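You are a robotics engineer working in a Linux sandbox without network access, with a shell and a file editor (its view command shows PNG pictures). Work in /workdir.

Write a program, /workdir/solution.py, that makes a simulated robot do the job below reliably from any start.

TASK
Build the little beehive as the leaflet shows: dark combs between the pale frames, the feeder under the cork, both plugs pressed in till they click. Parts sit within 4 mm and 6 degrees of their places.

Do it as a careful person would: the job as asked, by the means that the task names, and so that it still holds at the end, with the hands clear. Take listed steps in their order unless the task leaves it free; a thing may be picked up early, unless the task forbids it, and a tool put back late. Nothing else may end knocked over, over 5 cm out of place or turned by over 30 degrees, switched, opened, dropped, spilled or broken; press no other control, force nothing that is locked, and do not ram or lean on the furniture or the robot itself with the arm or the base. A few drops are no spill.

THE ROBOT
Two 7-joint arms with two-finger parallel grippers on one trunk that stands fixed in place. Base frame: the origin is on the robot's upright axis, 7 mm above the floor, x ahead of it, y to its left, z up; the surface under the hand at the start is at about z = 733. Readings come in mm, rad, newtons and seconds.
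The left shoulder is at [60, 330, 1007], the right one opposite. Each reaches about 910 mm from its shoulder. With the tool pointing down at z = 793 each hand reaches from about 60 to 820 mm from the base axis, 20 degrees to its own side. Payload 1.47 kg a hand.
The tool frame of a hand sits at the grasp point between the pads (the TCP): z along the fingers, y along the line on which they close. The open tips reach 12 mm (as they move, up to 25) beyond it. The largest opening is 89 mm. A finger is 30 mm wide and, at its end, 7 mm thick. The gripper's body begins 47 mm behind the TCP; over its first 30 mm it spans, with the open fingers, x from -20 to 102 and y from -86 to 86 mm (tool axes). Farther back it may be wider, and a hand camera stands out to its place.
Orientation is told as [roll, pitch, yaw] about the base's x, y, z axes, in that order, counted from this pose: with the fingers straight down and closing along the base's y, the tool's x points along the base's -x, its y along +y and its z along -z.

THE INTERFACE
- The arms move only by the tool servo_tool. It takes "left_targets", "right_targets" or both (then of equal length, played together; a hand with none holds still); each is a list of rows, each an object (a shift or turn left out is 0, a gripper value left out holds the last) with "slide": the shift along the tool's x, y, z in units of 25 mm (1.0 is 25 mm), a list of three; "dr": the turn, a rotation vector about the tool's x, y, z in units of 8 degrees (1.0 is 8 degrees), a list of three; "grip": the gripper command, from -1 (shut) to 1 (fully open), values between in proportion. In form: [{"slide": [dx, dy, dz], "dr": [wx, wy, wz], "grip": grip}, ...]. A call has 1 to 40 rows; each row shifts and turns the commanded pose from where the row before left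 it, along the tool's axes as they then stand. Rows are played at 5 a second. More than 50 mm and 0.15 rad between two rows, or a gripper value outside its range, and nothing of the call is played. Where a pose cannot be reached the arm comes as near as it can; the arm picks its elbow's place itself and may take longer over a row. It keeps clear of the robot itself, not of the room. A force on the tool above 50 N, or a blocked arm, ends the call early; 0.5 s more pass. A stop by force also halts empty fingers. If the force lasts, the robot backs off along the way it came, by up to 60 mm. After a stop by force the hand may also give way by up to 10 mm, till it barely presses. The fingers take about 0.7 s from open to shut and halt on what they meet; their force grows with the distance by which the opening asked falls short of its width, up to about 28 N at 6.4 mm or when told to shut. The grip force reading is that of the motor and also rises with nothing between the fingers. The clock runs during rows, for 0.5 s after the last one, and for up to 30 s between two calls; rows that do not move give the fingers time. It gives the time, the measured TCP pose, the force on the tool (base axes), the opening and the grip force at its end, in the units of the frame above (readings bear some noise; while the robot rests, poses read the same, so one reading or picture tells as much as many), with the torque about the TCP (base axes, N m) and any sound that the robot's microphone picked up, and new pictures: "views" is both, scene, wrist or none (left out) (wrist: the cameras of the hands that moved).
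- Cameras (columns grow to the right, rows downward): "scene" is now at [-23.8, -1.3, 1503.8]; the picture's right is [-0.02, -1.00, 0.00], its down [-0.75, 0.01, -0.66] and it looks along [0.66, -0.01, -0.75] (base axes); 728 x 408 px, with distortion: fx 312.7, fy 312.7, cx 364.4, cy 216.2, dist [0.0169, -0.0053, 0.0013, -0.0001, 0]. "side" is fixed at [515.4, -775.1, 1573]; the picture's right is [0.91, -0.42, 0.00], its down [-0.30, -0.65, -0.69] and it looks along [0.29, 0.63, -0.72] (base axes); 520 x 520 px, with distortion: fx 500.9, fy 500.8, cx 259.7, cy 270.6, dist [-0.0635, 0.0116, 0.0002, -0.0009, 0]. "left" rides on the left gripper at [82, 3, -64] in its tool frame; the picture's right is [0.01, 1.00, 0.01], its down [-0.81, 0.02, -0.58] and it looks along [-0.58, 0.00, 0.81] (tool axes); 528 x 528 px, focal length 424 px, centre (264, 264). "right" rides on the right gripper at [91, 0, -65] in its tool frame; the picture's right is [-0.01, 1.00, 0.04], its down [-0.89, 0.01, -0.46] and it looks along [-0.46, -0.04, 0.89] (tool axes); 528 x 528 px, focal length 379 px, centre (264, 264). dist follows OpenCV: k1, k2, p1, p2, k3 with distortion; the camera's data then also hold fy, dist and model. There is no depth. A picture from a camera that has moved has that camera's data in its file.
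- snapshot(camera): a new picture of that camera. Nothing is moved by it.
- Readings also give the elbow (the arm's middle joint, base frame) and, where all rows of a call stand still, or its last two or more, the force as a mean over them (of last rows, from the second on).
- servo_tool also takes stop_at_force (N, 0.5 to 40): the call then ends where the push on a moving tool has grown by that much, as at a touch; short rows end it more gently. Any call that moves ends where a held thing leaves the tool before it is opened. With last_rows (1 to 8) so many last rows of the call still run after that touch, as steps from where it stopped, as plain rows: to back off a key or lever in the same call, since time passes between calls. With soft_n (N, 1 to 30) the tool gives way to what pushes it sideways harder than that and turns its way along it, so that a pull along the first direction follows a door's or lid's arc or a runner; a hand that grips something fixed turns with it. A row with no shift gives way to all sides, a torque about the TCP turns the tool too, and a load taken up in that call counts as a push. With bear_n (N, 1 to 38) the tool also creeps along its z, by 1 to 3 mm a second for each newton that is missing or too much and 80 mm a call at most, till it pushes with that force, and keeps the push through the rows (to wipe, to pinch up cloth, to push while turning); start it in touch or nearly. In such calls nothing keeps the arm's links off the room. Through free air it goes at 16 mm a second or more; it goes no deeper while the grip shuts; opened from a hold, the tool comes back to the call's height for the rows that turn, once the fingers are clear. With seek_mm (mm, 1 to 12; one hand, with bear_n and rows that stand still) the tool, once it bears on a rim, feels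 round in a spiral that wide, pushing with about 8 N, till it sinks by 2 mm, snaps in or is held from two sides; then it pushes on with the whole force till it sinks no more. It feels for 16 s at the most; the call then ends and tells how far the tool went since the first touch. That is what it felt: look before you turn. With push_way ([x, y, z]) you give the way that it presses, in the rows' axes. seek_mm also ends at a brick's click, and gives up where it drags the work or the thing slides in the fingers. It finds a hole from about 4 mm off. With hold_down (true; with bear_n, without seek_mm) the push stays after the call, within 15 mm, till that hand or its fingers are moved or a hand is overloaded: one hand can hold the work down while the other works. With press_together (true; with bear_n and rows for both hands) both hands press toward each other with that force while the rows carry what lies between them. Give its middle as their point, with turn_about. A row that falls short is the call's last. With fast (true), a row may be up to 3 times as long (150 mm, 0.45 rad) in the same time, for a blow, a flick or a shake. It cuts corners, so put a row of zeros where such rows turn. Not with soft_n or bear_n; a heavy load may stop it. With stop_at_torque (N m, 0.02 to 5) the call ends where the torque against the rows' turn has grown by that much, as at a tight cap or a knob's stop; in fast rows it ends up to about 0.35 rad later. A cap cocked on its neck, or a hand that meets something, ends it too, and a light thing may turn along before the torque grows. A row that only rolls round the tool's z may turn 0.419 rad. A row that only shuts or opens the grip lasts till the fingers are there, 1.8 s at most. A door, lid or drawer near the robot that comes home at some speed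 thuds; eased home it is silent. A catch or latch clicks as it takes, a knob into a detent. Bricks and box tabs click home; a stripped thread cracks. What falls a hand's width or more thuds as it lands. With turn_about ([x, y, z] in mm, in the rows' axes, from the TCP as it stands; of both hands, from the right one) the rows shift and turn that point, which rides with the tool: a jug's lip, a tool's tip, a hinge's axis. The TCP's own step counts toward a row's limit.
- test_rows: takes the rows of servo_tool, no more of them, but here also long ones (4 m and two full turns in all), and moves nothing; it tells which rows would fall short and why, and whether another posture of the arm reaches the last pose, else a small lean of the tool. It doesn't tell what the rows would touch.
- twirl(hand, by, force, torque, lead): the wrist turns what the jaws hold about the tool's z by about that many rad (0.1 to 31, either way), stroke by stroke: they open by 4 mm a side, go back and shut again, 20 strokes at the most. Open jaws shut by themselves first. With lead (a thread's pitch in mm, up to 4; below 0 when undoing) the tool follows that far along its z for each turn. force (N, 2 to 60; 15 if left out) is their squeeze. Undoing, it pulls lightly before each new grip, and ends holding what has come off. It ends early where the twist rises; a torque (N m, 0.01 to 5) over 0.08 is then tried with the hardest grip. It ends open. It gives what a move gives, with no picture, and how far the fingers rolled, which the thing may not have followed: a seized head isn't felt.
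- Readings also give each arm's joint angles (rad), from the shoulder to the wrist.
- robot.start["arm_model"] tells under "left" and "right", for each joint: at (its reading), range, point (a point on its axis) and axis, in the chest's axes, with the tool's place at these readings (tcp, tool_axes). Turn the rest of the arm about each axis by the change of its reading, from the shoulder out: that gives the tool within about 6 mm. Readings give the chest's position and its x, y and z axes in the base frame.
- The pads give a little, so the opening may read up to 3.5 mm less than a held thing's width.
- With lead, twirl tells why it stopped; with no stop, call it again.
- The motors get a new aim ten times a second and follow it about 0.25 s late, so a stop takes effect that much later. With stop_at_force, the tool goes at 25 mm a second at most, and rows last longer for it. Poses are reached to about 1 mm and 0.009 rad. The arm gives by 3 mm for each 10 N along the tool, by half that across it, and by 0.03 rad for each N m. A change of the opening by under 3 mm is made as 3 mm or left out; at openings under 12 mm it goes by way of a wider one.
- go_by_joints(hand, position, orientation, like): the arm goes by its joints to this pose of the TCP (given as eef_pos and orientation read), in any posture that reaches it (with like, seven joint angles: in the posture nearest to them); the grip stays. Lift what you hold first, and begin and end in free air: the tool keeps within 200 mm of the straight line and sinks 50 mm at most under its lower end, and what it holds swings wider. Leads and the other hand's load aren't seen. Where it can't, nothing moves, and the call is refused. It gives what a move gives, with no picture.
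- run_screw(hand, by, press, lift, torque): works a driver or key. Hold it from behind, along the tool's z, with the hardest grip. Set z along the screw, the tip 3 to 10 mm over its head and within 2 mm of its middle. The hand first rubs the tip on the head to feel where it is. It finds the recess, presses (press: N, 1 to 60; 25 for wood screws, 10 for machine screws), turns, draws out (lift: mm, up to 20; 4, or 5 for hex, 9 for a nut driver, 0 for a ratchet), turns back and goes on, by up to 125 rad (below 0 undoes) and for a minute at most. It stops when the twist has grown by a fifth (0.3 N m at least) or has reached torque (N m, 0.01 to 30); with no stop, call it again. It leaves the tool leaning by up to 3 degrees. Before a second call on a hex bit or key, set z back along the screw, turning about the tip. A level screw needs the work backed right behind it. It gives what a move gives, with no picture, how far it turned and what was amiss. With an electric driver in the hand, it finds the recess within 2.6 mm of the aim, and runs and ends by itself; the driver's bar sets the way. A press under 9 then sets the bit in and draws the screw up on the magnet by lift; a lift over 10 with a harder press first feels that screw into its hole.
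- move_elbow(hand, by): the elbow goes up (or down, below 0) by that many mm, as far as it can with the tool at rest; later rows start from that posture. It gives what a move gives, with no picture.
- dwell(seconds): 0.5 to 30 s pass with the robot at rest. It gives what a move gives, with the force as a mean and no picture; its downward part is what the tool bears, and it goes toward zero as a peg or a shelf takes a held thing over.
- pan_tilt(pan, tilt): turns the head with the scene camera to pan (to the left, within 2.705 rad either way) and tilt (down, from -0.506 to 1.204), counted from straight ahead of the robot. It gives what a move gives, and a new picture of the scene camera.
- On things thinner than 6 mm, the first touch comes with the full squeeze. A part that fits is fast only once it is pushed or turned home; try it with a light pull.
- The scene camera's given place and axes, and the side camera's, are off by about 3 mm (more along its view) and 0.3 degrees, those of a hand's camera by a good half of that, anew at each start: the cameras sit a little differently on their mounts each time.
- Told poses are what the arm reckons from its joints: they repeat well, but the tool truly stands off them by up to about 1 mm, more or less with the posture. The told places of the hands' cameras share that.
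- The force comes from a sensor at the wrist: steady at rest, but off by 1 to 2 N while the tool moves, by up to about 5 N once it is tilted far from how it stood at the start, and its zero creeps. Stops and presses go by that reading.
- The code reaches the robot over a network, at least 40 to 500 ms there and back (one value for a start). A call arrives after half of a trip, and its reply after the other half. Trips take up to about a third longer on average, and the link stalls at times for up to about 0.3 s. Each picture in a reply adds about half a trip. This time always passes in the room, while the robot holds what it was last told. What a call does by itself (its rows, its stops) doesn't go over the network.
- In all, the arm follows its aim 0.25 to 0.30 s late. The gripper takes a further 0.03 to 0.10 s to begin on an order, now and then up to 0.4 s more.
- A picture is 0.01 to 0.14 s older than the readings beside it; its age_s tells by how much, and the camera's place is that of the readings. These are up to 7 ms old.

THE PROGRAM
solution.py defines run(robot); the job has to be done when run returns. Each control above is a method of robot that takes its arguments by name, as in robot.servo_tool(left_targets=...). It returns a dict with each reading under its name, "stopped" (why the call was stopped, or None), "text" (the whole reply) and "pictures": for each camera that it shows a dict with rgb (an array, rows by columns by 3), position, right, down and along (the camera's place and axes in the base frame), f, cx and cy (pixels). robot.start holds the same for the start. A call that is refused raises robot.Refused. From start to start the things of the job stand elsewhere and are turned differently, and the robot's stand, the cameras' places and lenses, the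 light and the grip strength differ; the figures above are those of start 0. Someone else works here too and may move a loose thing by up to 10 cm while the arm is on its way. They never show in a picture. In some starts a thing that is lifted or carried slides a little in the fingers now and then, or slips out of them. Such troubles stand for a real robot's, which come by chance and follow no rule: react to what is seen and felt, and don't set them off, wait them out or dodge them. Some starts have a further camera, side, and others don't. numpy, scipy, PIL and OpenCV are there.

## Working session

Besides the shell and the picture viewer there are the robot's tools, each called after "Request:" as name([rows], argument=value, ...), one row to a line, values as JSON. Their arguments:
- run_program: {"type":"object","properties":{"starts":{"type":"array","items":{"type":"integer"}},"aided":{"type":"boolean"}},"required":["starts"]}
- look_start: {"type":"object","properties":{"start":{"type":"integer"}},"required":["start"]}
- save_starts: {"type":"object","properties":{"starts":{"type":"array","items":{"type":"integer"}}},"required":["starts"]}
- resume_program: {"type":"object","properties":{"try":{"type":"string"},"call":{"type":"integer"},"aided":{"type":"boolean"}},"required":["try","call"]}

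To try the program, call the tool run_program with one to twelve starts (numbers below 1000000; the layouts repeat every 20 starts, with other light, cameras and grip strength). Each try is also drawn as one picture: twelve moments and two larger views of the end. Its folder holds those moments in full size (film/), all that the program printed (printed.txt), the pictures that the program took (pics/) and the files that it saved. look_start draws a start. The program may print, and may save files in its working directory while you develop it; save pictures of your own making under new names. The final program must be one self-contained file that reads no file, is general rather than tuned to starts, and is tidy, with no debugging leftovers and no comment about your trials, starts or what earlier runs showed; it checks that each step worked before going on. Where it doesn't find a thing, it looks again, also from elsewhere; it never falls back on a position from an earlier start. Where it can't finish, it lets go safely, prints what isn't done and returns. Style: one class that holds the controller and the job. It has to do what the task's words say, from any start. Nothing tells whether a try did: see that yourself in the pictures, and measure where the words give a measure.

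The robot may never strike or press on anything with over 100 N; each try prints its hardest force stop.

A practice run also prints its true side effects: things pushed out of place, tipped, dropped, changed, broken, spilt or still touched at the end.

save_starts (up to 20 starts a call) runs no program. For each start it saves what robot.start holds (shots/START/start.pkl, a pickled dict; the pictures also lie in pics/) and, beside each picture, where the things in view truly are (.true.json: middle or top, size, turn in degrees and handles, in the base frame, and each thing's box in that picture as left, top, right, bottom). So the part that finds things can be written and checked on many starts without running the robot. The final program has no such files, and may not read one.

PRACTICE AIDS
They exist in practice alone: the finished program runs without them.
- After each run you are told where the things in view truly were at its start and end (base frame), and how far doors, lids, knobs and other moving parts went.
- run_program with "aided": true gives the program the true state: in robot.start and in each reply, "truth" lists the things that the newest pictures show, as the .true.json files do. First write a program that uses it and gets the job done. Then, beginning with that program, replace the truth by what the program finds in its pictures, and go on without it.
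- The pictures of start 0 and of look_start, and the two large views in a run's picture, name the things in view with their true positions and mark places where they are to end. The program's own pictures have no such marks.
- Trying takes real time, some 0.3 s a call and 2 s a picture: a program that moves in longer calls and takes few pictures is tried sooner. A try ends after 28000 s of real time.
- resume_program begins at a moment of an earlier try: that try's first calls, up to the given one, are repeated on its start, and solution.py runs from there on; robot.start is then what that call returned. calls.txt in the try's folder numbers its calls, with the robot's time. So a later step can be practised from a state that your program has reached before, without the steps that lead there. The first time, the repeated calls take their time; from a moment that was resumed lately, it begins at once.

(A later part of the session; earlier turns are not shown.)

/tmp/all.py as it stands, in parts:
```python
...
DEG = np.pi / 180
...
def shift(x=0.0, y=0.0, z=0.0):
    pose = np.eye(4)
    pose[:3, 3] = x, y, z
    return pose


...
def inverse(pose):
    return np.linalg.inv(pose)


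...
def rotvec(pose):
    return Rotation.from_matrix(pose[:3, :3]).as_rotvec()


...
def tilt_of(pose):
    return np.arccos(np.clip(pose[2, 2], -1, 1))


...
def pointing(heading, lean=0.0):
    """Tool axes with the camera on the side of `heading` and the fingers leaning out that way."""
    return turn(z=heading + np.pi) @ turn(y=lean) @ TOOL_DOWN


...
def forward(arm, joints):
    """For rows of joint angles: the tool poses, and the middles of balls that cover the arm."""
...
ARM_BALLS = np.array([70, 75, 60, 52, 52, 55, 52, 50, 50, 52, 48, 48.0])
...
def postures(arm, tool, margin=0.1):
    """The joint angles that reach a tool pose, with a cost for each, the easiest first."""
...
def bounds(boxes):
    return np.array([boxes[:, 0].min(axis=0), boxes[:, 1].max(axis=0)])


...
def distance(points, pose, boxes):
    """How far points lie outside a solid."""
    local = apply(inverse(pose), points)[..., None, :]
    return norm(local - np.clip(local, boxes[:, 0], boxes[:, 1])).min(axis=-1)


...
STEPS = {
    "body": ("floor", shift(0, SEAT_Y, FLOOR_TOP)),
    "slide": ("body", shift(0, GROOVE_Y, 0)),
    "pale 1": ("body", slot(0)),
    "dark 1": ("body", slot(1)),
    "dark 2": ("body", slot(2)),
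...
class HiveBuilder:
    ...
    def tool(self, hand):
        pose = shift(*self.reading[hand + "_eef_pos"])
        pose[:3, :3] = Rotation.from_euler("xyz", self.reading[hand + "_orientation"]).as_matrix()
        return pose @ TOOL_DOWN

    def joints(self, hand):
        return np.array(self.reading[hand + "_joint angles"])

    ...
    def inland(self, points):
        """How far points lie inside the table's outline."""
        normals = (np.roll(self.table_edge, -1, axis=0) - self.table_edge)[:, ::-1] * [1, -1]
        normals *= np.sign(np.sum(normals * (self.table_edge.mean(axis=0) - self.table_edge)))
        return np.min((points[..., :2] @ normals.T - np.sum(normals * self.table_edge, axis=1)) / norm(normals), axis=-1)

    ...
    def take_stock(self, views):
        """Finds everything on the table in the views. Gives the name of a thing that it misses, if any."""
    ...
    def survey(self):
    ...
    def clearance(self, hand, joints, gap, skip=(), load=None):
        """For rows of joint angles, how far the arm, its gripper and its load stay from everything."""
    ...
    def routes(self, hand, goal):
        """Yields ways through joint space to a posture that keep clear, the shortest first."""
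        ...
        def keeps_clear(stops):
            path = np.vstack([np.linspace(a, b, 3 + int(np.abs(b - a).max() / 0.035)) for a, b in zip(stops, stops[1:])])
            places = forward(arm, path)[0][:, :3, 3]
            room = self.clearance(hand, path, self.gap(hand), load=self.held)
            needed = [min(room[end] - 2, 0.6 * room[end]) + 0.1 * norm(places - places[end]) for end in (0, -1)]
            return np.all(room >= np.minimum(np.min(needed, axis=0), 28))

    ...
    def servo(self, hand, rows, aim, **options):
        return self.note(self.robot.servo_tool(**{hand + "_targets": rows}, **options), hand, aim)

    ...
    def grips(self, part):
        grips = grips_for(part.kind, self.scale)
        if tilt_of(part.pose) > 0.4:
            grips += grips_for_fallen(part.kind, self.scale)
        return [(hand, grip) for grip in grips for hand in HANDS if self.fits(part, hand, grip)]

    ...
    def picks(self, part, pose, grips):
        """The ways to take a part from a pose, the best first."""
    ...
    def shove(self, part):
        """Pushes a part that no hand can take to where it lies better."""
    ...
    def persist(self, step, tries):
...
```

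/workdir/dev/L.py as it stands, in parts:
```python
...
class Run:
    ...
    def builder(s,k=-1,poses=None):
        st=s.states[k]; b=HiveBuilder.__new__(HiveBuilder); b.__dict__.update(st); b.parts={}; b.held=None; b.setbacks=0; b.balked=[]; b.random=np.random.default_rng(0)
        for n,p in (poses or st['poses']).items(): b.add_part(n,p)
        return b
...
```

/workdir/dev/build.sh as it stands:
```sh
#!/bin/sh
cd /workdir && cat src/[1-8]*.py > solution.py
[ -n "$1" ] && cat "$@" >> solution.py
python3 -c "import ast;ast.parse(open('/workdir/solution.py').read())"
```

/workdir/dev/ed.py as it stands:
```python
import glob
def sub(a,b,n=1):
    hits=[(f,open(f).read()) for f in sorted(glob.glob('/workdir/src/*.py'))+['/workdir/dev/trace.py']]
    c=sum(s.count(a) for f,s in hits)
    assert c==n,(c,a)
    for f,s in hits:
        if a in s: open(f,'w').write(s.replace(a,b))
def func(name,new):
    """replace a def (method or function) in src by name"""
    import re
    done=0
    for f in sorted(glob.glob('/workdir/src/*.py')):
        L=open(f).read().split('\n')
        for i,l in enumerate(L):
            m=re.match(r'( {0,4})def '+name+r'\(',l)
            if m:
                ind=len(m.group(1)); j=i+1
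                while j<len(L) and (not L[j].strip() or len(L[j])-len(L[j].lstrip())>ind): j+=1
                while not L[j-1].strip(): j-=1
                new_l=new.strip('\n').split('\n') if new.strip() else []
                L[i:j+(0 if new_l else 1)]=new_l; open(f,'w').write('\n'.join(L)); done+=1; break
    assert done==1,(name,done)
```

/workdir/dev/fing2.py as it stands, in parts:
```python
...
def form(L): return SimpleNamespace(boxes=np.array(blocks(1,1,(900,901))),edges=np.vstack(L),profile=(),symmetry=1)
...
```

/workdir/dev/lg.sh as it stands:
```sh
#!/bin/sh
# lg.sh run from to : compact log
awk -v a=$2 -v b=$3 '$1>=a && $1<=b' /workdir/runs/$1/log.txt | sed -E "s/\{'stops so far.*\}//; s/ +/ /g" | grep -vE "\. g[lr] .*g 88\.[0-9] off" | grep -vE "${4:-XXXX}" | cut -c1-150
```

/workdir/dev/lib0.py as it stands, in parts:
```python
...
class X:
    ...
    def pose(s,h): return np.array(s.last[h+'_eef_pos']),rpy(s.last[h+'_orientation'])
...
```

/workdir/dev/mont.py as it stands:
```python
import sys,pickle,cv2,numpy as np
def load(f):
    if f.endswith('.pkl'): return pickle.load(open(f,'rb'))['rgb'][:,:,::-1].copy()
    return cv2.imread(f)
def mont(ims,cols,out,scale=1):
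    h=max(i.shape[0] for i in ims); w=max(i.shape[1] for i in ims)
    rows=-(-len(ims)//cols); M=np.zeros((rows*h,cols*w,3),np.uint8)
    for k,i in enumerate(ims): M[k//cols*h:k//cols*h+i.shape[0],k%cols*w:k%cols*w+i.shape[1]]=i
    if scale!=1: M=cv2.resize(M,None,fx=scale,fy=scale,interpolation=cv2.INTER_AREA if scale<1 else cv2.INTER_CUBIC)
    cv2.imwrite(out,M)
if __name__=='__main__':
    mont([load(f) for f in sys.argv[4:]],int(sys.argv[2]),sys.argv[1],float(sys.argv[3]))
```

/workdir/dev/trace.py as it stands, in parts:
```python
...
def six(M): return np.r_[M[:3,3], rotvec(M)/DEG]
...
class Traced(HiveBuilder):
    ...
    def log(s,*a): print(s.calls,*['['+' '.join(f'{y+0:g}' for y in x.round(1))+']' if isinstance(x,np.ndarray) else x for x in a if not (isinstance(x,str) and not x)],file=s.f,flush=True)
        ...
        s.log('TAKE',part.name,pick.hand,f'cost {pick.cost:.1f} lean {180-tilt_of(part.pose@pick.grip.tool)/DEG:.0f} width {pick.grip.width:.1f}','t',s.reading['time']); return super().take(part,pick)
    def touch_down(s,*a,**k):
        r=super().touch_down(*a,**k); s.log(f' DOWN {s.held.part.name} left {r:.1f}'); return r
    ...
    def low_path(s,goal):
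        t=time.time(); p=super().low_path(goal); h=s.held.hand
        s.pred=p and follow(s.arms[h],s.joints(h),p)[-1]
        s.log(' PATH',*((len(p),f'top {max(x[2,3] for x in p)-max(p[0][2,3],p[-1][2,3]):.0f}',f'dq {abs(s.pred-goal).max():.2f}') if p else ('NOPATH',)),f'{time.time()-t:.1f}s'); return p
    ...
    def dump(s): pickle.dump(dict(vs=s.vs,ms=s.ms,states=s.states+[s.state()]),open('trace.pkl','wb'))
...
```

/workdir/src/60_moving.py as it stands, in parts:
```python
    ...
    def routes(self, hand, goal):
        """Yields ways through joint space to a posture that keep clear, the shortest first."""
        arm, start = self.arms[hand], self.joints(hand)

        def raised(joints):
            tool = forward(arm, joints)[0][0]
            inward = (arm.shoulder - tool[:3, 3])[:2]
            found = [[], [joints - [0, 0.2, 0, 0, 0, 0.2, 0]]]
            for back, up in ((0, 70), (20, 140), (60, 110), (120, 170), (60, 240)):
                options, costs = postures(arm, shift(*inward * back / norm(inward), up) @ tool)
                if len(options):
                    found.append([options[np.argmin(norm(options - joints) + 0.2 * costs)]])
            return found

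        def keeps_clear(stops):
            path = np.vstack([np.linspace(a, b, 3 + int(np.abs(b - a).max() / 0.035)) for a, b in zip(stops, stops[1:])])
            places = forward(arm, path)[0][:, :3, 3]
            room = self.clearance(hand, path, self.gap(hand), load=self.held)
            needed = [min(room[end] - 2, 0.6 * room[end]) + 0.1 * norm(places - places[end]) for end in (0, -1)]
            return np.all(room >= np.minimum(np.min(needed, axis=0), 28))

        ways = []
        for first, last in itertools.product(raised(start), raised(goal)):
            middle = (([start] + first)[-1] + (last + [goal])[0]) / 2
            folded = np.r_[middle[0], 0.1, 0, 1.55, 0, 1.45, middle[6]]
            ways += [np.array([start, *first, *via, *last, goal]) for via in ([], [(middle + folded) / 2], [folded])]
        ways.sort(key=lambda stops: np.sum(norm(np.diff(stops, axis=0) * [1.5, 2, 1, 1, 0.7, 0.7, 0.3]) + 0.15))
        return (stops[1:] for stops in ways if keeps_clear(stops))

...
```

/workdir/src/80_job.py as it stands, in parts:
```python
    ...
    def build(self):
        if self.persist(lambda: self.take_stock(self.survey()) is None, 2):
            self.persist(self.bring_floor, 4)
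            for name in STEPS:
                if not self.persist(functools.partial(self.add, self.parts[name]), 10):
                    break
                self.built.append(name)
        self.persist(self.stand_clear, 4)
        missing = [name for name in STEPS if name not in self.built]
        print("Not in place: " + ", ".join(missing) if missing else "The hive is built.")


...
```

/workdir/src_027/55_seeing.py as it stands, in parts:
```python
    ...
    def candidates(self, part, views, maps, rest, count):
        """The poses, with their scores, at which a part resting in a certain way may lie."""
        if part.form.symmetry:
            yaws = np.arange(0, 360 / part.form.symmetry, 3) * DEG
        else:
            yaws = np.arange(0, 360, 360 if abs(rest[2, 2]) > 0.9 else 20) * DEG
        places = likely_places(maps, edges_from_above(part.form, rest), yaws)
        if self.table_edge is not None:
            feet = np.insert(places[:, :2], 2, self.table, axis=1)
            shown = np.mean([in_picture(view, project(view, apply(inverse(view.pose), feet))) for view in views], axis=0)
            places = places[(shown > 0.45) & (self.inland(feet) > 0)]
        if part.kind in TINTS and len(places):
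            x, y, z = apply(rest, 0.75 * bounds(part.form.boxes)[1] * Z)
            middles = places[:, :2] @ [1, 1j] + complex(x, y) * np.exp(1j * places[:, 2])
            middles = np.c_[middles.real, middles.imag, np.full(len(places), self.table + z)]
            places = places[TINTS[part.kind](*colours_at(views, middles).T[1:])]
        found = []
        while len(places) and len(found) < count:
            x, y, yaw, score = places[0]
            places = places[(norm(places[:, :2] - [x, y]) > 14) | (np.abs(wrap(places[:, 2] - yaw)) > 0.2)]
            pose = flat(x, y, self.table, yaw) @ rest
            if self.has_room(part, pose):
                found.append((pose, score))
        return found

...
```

```bash
cd /workdir/dev && python - <<'E'
from ed import *
sub("""            folded = np.r_[middle[0], 0.1, 0, 1.55, 0, 1.45, middle[6]]
            ways += [np.array([start, *first, *via, *last, goal]) for via in ([], [(middle + folded) / 2], [folded])]
""","""            ways.append(np.array([start, *first, *last, goal]))
            for swing, share in itertools.product((0, -0.7, 0.7), (0.5, 1)):
                folded = np.r_[middle[0] + swing, 0.1, 0, 1.55, 0, 1.45, middle[6]]
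                ways.append(np.array([start, *first, middle + share * (folded - middle), *last, goal]))
""")
sub("places = places[(shown > 0.45) & (self.inland(feet) > 0)]","places = places[(shown > 0.3) & (self.inland(feet) > 0)]")
E
cat > x5.py <<'E'
from L import *
r=Run('031_start8'); b=r.builder()
g=postures(b.arms['left'],shift(215,520,1130)@pointing(10*DEG))[0][0]; t=time.time(); print(len(list(b.routes('left',g))),time.time()-t)
r=Run('027_start72'); k=max(i for i,s in enumerate(r.states) if s['call']<=503); b=r.builder(k); p=b.parts['cork']
for pick in b.picks(p,p.pose,[x for x in b.grips(p) if x[0]=='right'])[:3]: print(pick.cost,pick.joints,len(list(b.routes('right',pick.joints))))
E
python x5.py & (rm -f /tmp/sight46.pkl /tmp/sight26.pkl; timeout 500 python c3.py 46 26); wait; cat D.py drops.py; cd ..;  sh dev/lg.sh 027_start91 172 250 'gr at|gl at|UNSURE| v[0-9]*\+5' | cut -c1-140 | head -60
```

```text
20 1.7597010135650635
0.439519273170373 [ 1.05  0.96  0.01  1.03 -0.01  1.15 -0.25] 0
0.44044168654510274 [ 1.07  0.96 -0.02  1.03  0.02  1.15 -0.  ] 0
0.4406184183577744 [ 1.05  0.96  0.01  1.03 -0.01  1.15  0.27] 0
46 plug t69 z9 4s n34 #0 q0.56 w0.53 e2 t85 plan 19s l w21 c1.7 [430. 450.] t69
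26 plug t69 z10 3s n0
from L import *
def drops(pat='025'):
    for d in sorted(glob.glob(f'/workdir/runs/{pat}_start*')):
        r=Run(d.split('/')[-1]); 
        for k,st in enumerate(r.states):
            if 'drop' in st:
                kind=st['drop'].split()[0]; c=apply(st['at'],bounds(SHAPES[kind].boxes).mean(0))
                tr={tuple(t['centre']):t for i in st['views'] for t in r.vs[i]['truth'] if KIND.get(t['name'])==kind}
                old=[np.array(t['centre']) for i in range(max(0,st['views'][0]-40),st['views'][0]) for t in r.vs[i]['truth'] if KIND.get(t['name'])==kind]
                ts=sorted(tr.values(),key=lambda t:(min(norm(o-t['centre']) for o in old)<1.5)*200+norm(c-t['centre']))
                yield r,k,st,c,(ts[0] if ts else None)
if __name__=='__main__':
    for n,(r,k,st,c,t) in enumerate(drops()):
        print(n,r.d.split('start')[-1],st['drop'],(c-[0,0,st['table']]).round().astype(int).tolist(),*(('moved',round(norm((c-t['centre'])[:2])),'z',round(t['centre'][2]-st['table']),'tilt',t['tilt']) if t else ()),end=' | ')
    print(t)


class Dropper(Traced):
    def go(s):
        rnd=np.random.default_rng(int(abs(s.reading['left_eef_pos'][0])*10)); s.drops=[]
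        s.take_stock(s.survey()); s.persist(s.bring_floor,4)
        for name in STEPS:
            p=s.parts[name]
            if name=='roof': break
            if name in('body',) or (p.kind in FRAMES and rnd.random()<.3):
                if s.persist(functools.partial(s.add,p),3): s.built.append(name)
                elif name=='body': return
                continue
            if name=='crown':
                p.keep=p.pose; continue
            def one():
                s.locate(p); goal=s.seat(p) if p.kind not in PLUGS else s.parts['body'].pose@shift(0,0,135)
                ways=[k for k in s.picks(p,p.pose,s.grips(p))[:20] if s.put(p,k.hand,k.grip,goal)]
                s.take(p,ways[0]); s.lift(RISE[p.kind]); h=s.held
                put=s.put(p,h.hand,SimpleNamespace(tool=inverse(h.pose),width=h.width),goal,s.joints(h.hand)); path=s.low_path(put.joints)
                n=int(rnd.uniform(0.05,1 if p.kind in FRAMES else .8)*len(path)); path=(path+[path[-1]]*3)[:n+2][:40]
                ch=inverse([s.aims[h.hand],*path[:-1]])@path
                rows=[dict(slide=(c[:3,3]/25).tolist(),dr=(rotvec(c)/(8*DEG)).tolist()) for c in ch]; rows[-2]['grip']=(h.width+6)/44.5-1
                s.held=None; s.servo(h.hand,rows,path[-1]); at=s.tool(h.hand)@h.pose; p.pose=None
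                s.glide(h.hand,shift(z=40)@s.aims[h.hand])
                vs=s.look(h.hand,np.array([[*at[:2,3],s.table+40]]),380,6)
                s.states.append(s.state()); s.states[-1].update(drop=name,at=at,views=[v.id for v in vs]); return True
            try: s.persist(one,1)
            except Exception as e: s.log(traceback.format_exc())
            if s.held: s.back_off()
def run(robot):
    b=Dropper(robot)
    try: b.go()
    except Exception: print(traceback.format_exc()[-600:])
    b.dump()
172 . sr [0 0 0] at [621.5 -252 865.6] F [0.1 0.2 0] g 18.4 off [0.2 -0.2 0.3 0.2]
173 m138 dark 1 held v62+0 q 0.61 w 0.62 n 52 d [0 0.3 0 0 -0.1 0] err -0.1 0.6 0.3 tilt 0.1/0
174 . sr [0 0 -125] at [621.7 -252 990.4] F [-0.2 0 -0.8] g 18.4 off [0.4 -0.2 0.1 0.2]
175 m139 dark 1 held v63+0 q 0.56 w 0.41 n 61 d [-0.2 0.2 0 0 0 0] err -0.8 0.4 0.1 tilt 0.1/0
175 m140 dark 1 held v63+0 q 0.60 w 0.26 n 67 d [0 0.2 -0.4 -0.1 -0.3 0] err -1.2 0.5 -0.3 tilt 0.5/0
175 m141 dark 1 held v63+0 q 0.62 w 0.27 n 67 d [0.4 0.2 -0.5 -0.2 -0.1 0] err -1.4 0.7 -0.4 tilt 0.4/0
175 PATH 14 top 8 dq 0.66 0.1s
176 . sr [-246.1 -115.4 -21.8] at [559.4 -183 1002.8] F [-0.2 0.2 -0.4] g 0.0 the held thing left the tool {'heard': 'thud'} off [120.2 -136
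176 SETBACK the dark 1 slipped out of the fingers
177 . sr [0 0 0] at [559.5 -182.8 1002.4] F [-0.1 0.1 -0.1] g 88.8 off [0.1 0.2 -0.4 0]
197 m171 dark 1 v70+3 q 0.69 w 0.62 n 940 d [0.2 -0.3 -0.2 -0.2 -0.2 0] err -0.8 0.4 0.1 tilt 75.7/76
203 m172 body v74+2 q 0.77 w 0.71 n 1428 d [-0.2 0.5 0.8 0 0 -0.1] err 0.1 0.6 0.3 tilt 0.0/0
203 m173 body v74+2 q 0.71 w 0.70 n 1426 d [-0.2 0.4 0 0 0 -0.1] err 0.0 0.6 -0.5 tilt 0.0/0
203 m174 body v74+2 q 0.71 w 0.71 n 1426 d [-0.1 0 0 0 0 0] err 0.0 0.6 -0.5 tilt 0.0/0
204 . sr [0 0 0] at [493.9 79.1 1101] F [-0.1 0 0.3] g 0.0 off [0.2 0.1 0.3 0.1]
206 . sr [0 0 117] at [588.4 -102.5 816.8] F [0.3 0.3 0.5] g 0.0 off [0.2 0.1 1.1 0.3]
207 . sr [0 0 20] stop5 at [588.1 -103.2 796.1] F [0 0.1 0.3] g 0.0 off [-0.1 -0.6 0.4 0.3]
207 SETBACK the fingers missed the dark 1
208 . sr [0 0 0] at [588.1 -103.2 796.2] F [-0.1 -0.1 0.1] g 4.0 off [-0.1 -0.6 0.5 0.3]
209 . sr [0.6 -0.2 -45.4] at [588.1 -102.8 841.9] F [-0.1 0.2 -0.1] g 4.0 off [0 0.4 0.8 0.1]
210 . sr [0 0 0] at [588.1 -102.8 841.7] F [0 0 0.1] g 88.8 off [0 0.4 0.6 0.1]
216 m175 dark 1 v77+2 q 0.67 w 0.59 n 723 d [0.3 0.1 0.3 -0.8 0.2 0.5] err -0.5 0.5 0.5 tilt 76.2/77
222 m176 body v80+2 q 0.78 w 0.73 n 1437 d [0.2 0.1 0.8 0.1 0 0] err 0.2 0.7 0.3 tilt 0.1/0
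222 m177 body v80+2 q 0.71 w 0.70 n 1426 d [0.1 0 0 0 0 0] err 0.2 0.6 -0.5 tilt 0.0/0
222 m178 body v80+2 q 0.70 w 0.71 n 1426 d [0 0 0 0 0 0] err 0.2 0.6 -0.5 tilt 0.0/0
223 . sr [0 0 0] at [492.7 79.3 1100.7] F [0 -0.2 0] g 0.0 off [-0.4 -0.2 0.1 0.2]
225 . sr [0 0 117] at [588.8 -102.6 817.1] F [0 0.1 0.5] g 0.0 off [0.3 -0.1 0.6 0.3]
226 . sr [0 0 20] stop5 at [588.4 -102.7 797] F [0 -0.1 0.3] g 0.0 off [-0.1 -0.2 0.5 0.3]
226 SETBACK the fingers missed the dark 1
227 . sr [0 0 0] at [588.6 -102.8 797.2] F [0 -0.1 0.5] g 4.0 off [0.1 -0.3 0.7 0.1]
228 . sr [0.3 0 -45.5] at [588.6 -102.6 843] F [-0.1 0 0] g 4.0 off [0.1 0.1 1 0.1]
229 . sr [0 0 0] at [588.5 -102.8 842.6] F [-0.2 0 -0.1] g 88.8 off [0 -0.1 0.6 0.1]
235 m179 dark 1 v83+2 q 0.72 w 0.61 n 696 d [0 0 -0.4 -0.3 -0.4 0] err -0.5 0.5 0.1 tilt 76.7/77
241 m180 body v86+2 q 0.76 w 0.69 n 1443 d [-0.2 0.4 0.7 0.1 0 0] err -0.1 1.0 0.1 tilt 0.2/0
241 m181 body v86+2 q 0.70 w 0.65 n 1437 d [-0.1 0.3 0 0 0 0] err 0.1 0.9 -0.5 tilt 0.0/0
241 m182 body v86+2 q 0.70 w 0.65 n 1437 d [0.1 0.1 0 0 0 0] err 0.1 0.9 -0.5 tilt 0.0/0
242 . sr [0 0 0] at [384 17.4 1100.6] F [-0.1 -0.1 0.4] g 0.0 off [-0.3 -0.3 -0.3 0.2]
244 . sr [0 0 117] at [588 -102.8 816.4] F [-0.1 0 0.3] g 0.0 off [-0.5 -0.3 0.8 0.1]
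245 . sr [0 0 20] stop5 at [588.7 -103.1 796.3] F [0 0.1 0.6] g 0.0 TOUCH off [0.2 -0.6 0.7 0.1]
246 . sr [60 0.1 -0.1] bear18 at [650.6 -99.9 782] F [-6.2 0 18.5] g 0.0 off [1.9 3.2 -14.3 0.4]
247 . sr [-0.1 -0.3 -55] at [649.1 -102.9 825.7] F [-0.3 0.1 0.4] g 0.0 off [-1.5 -3 -11.3 0.4]
248 . sr [0 0 0] at [649 -102.7 825.5] F [-0.4 0 0.4] g 88.8 off [-1.6 -2.8 -11.5 0.5]
```

```bash
cd /workdir/dev && python - <<'E'
from ed import *
sub("""            places = places[(shown > 0.3) & (self.inland(feet) > 0)]
""","""            merits = places[:, 3] * shown * (self.inland(feet) > 0)
            places = places[np.argsort(-merits)[:np.count_nonzero(merits)]]
""")
E
cat > x5.py <<'E'
from L import *
r=Run('027_start72'); k=max(i for i,s in enumerate(r.states) if s['call']<=503); b=r.builder(k); p=b.parts['cork']
pick=b.picks(p,p.pose,[x for x in b.grips(p) if x[0]=='right'])[0]; q=b.joints('right'); print(q)
path=np.linspace(q,pick.joints,16); print(b.clearance('right',path,46)); tools,balls=forward(b.arms['right'],path); print(tools[:,:3,3].round().T)
print(np.min(distance(balls,np.eye(4),np.array([[(-200, -110, 0), (100, 110, 1700)]]))-ARM_BALLS,axis=1))
o=b.parts['crown']; print(np.min(distance(balls,o.pose,bounds(o.form.boxes)[None])-ARM_BALLS,axis=1))
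E
python x5.py & (rm -f /tmp/sight46.pkl /tmp/sight26.pkl; timeout 500 python c3.py 46 26); wait
```

```text
[-0.85 -0.75 -0.02  2.2  -0.01  1.7  -0.7 ]
[24.11 50.   50.   50.   50.   50.   50.   50.   50.   50.   50.   50.   28.43  3.52 22.06 18.67]
[[ 215.  263.  315.  368.  420.  470.  515.  552.  579.  595.  597.  586.  560.  519.  465.  400.]
 [-520. -521. -513. -495. -467. -427. -377. -317. -249. -174.  -95.  -14.   66.  142.  211.  270.]
 [1130. 1135. 1136. 1133. 1126. 1116. 1101. 1083. 1060. 1035. 1005.  972.  937.  899.  858.  815.]]
[ 24.11  58.14  88.93 114.66 133.84 145.31 148.4  144.51 137.16 126.63 113.16  97.09  78.9   59.23  39.04  18.67]
[419.77 427.61 431.53 431.5  427.6  420.02 409.08 370.67 318.73 269.05 227.26 193.33 154.1  112.84  92.48 108.19]
46 plug t69 z9 4s n34 #0 q0.56 w0.53 e2 t85 plan 18s l w21 c1.7 [430. 450.] t69
26 plug t69 z10 3s n4 #0 q0.50 w0.41 e0 t75 plan 21s l w21 c1.6 [460. 315.] t69
```

```bash
cd /workdir/dev && python - <<'E'
from ed import *
sub("def keeps_clear(stops):","def keeps_clear(stops, margin):")
sub("np.minimum(np.min(needed, axis=0), 28))","np.minimum(np.min(needed, axis=0), margin))")
sub("return (stops[1:] for stops in ways if keeps_clear(stops))","return (stops[1:] for margin in (28, 12) for stops in ways if keeps_clear(stops, margin))")
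sub("self.parts[name]), 10):","self.parts[name]), 14):")
sub("""    def touch_down(s,""","""    def shove(s,part):
        b=part.pose; t=time.time(); s.log('SHOVE',part.name,b[:3,3],f'tilt {tilt_of(b)/DEG:.0f}'); super().shove(part); s.log('SHOVED',part.name,six(part.pose@inverse(b))[5:],part.pose[:3,3],f'{time.time()-t:.0f}s')
    def plan(s,part):
        t=time.time(); pick,spot=super().plan(part)
        if spot is not None: s.log('VIA',part.name,spot[:3,3],f'tilt {tilt_of(part.pose)/DEG:.0f}>{tilt_of(spot)/DEG:.0f} {time.time()-t:.0f}s')
        return pick,spot
    def touch_down(s,""")
E
cat > drops2.py <<'E'


class Dropper(Traced):
    def carry(s,goal):
        h=s.held; p=h.part
        if p.name not in s.doomed: return super().carry(goal)
        s.doomed.remove(p.name)
        put=s.put(p,h.hand,SimpleNamespace(tool=inverse(h.pose),width=h.width,final=h.grip.final),goal,s.joints(h.hand)); path=s.low_path(put.joints)
        if not path: return super().carry(goal)
        n=int(s.rnd.uniform(0.05,1)**1.5*len(path)); path=(path+[path[-1]]*3)[:n+2][:40]
        ch=inverse([s.aims[h.hand],*path[:-1]])@path
        rows=[dict(slide=(c[:3,3]/25).tolist(),dr=(rotvec(c)/(8*DEG)).tolist()) for c in ch]; rows[-2]['grip']=min(1,(h.width+8)/44.5-1)
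        s.held=None; s.servo(h.hand,rows,path[-1]); p.pose,p.lost=s.tool(h.hand)@h.pose,True
        raise RuntimeError(f'DROPPED {p.name} {n}')
    def report(s,e): s.log('SETBACK',e); s.setbacks+=1
    def build(s):
        s.rnd=np.random.default_rng(int(abs(s.reading['left_eef_pos'][0])*10)+SEED); names=list(STEPS)
        s.doomed=list(s.rnd.choice(names,COUNT,replace=False,p=np.array(WEIGHTS)/sum(WEIGHTS))); plan=list(map(str,s.doomed)); bad=[]
        s.take_stock(s.survey()); s.persist(s.bring_floor,4)
        for name in STEPS:
            if not s.doomed: break
            try: ok=s.persist(functools.partial(s.add,s.parts[name]),9)
            except Exception: s.log('CRASH',traceback.format_exc()); print('CRASH'); ok=False
            s.log('RESULT',name,ok)
            if ok: s.built.append(name)
            else:
                bad.append(name); s.persist(s.stand_clear,2)
                if name in ('body','crown'): break
        print('dropped',plan,'failed',bad)
def run(robot):
    b=Dropper(robot)
    try: b.build()
    except Exception: print(traceback.format_exc()[-600:])
    b.dump()
SEED,COUNT,WEIGHTS=0,4,[.5,1,1,1,1,1,1,1,.5,1,1,.3]
E
cat > ds.sh <<'E'
#!/bin/sh
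# recovery episodes in short
for d in /workdir/runs/$1*; do echo "== $(basename $d)"; awk '/SETBACK/{f=1} f&&/SETBACK|SHOVE|VIA|TAKE|SEAT|CRASH|leant/{print} /RESULT|SEAT.* True/{if(f)print "@" ; f=0}' $d/log.txt | sed -E 's/SETBACK (the )?/!/; s/ cost / c/; s/ lean / l/; s/ width / w/; s/ t [0-9.]+$//; s/(TAKE|VIA|SHOVED?|SEAT) [a-z]+( [0-9])? /\1 /; s/(True).*/\1/; s/\.[0-9]([] ])/\1/g' | cut -c1-60 | tr '\n' ';' | sed 's/@;/\n/g'; echo; done | grep -v '^$'
E
sh build.sh dev/trace.py dev/drops2.py
```

```text
(no output)
```

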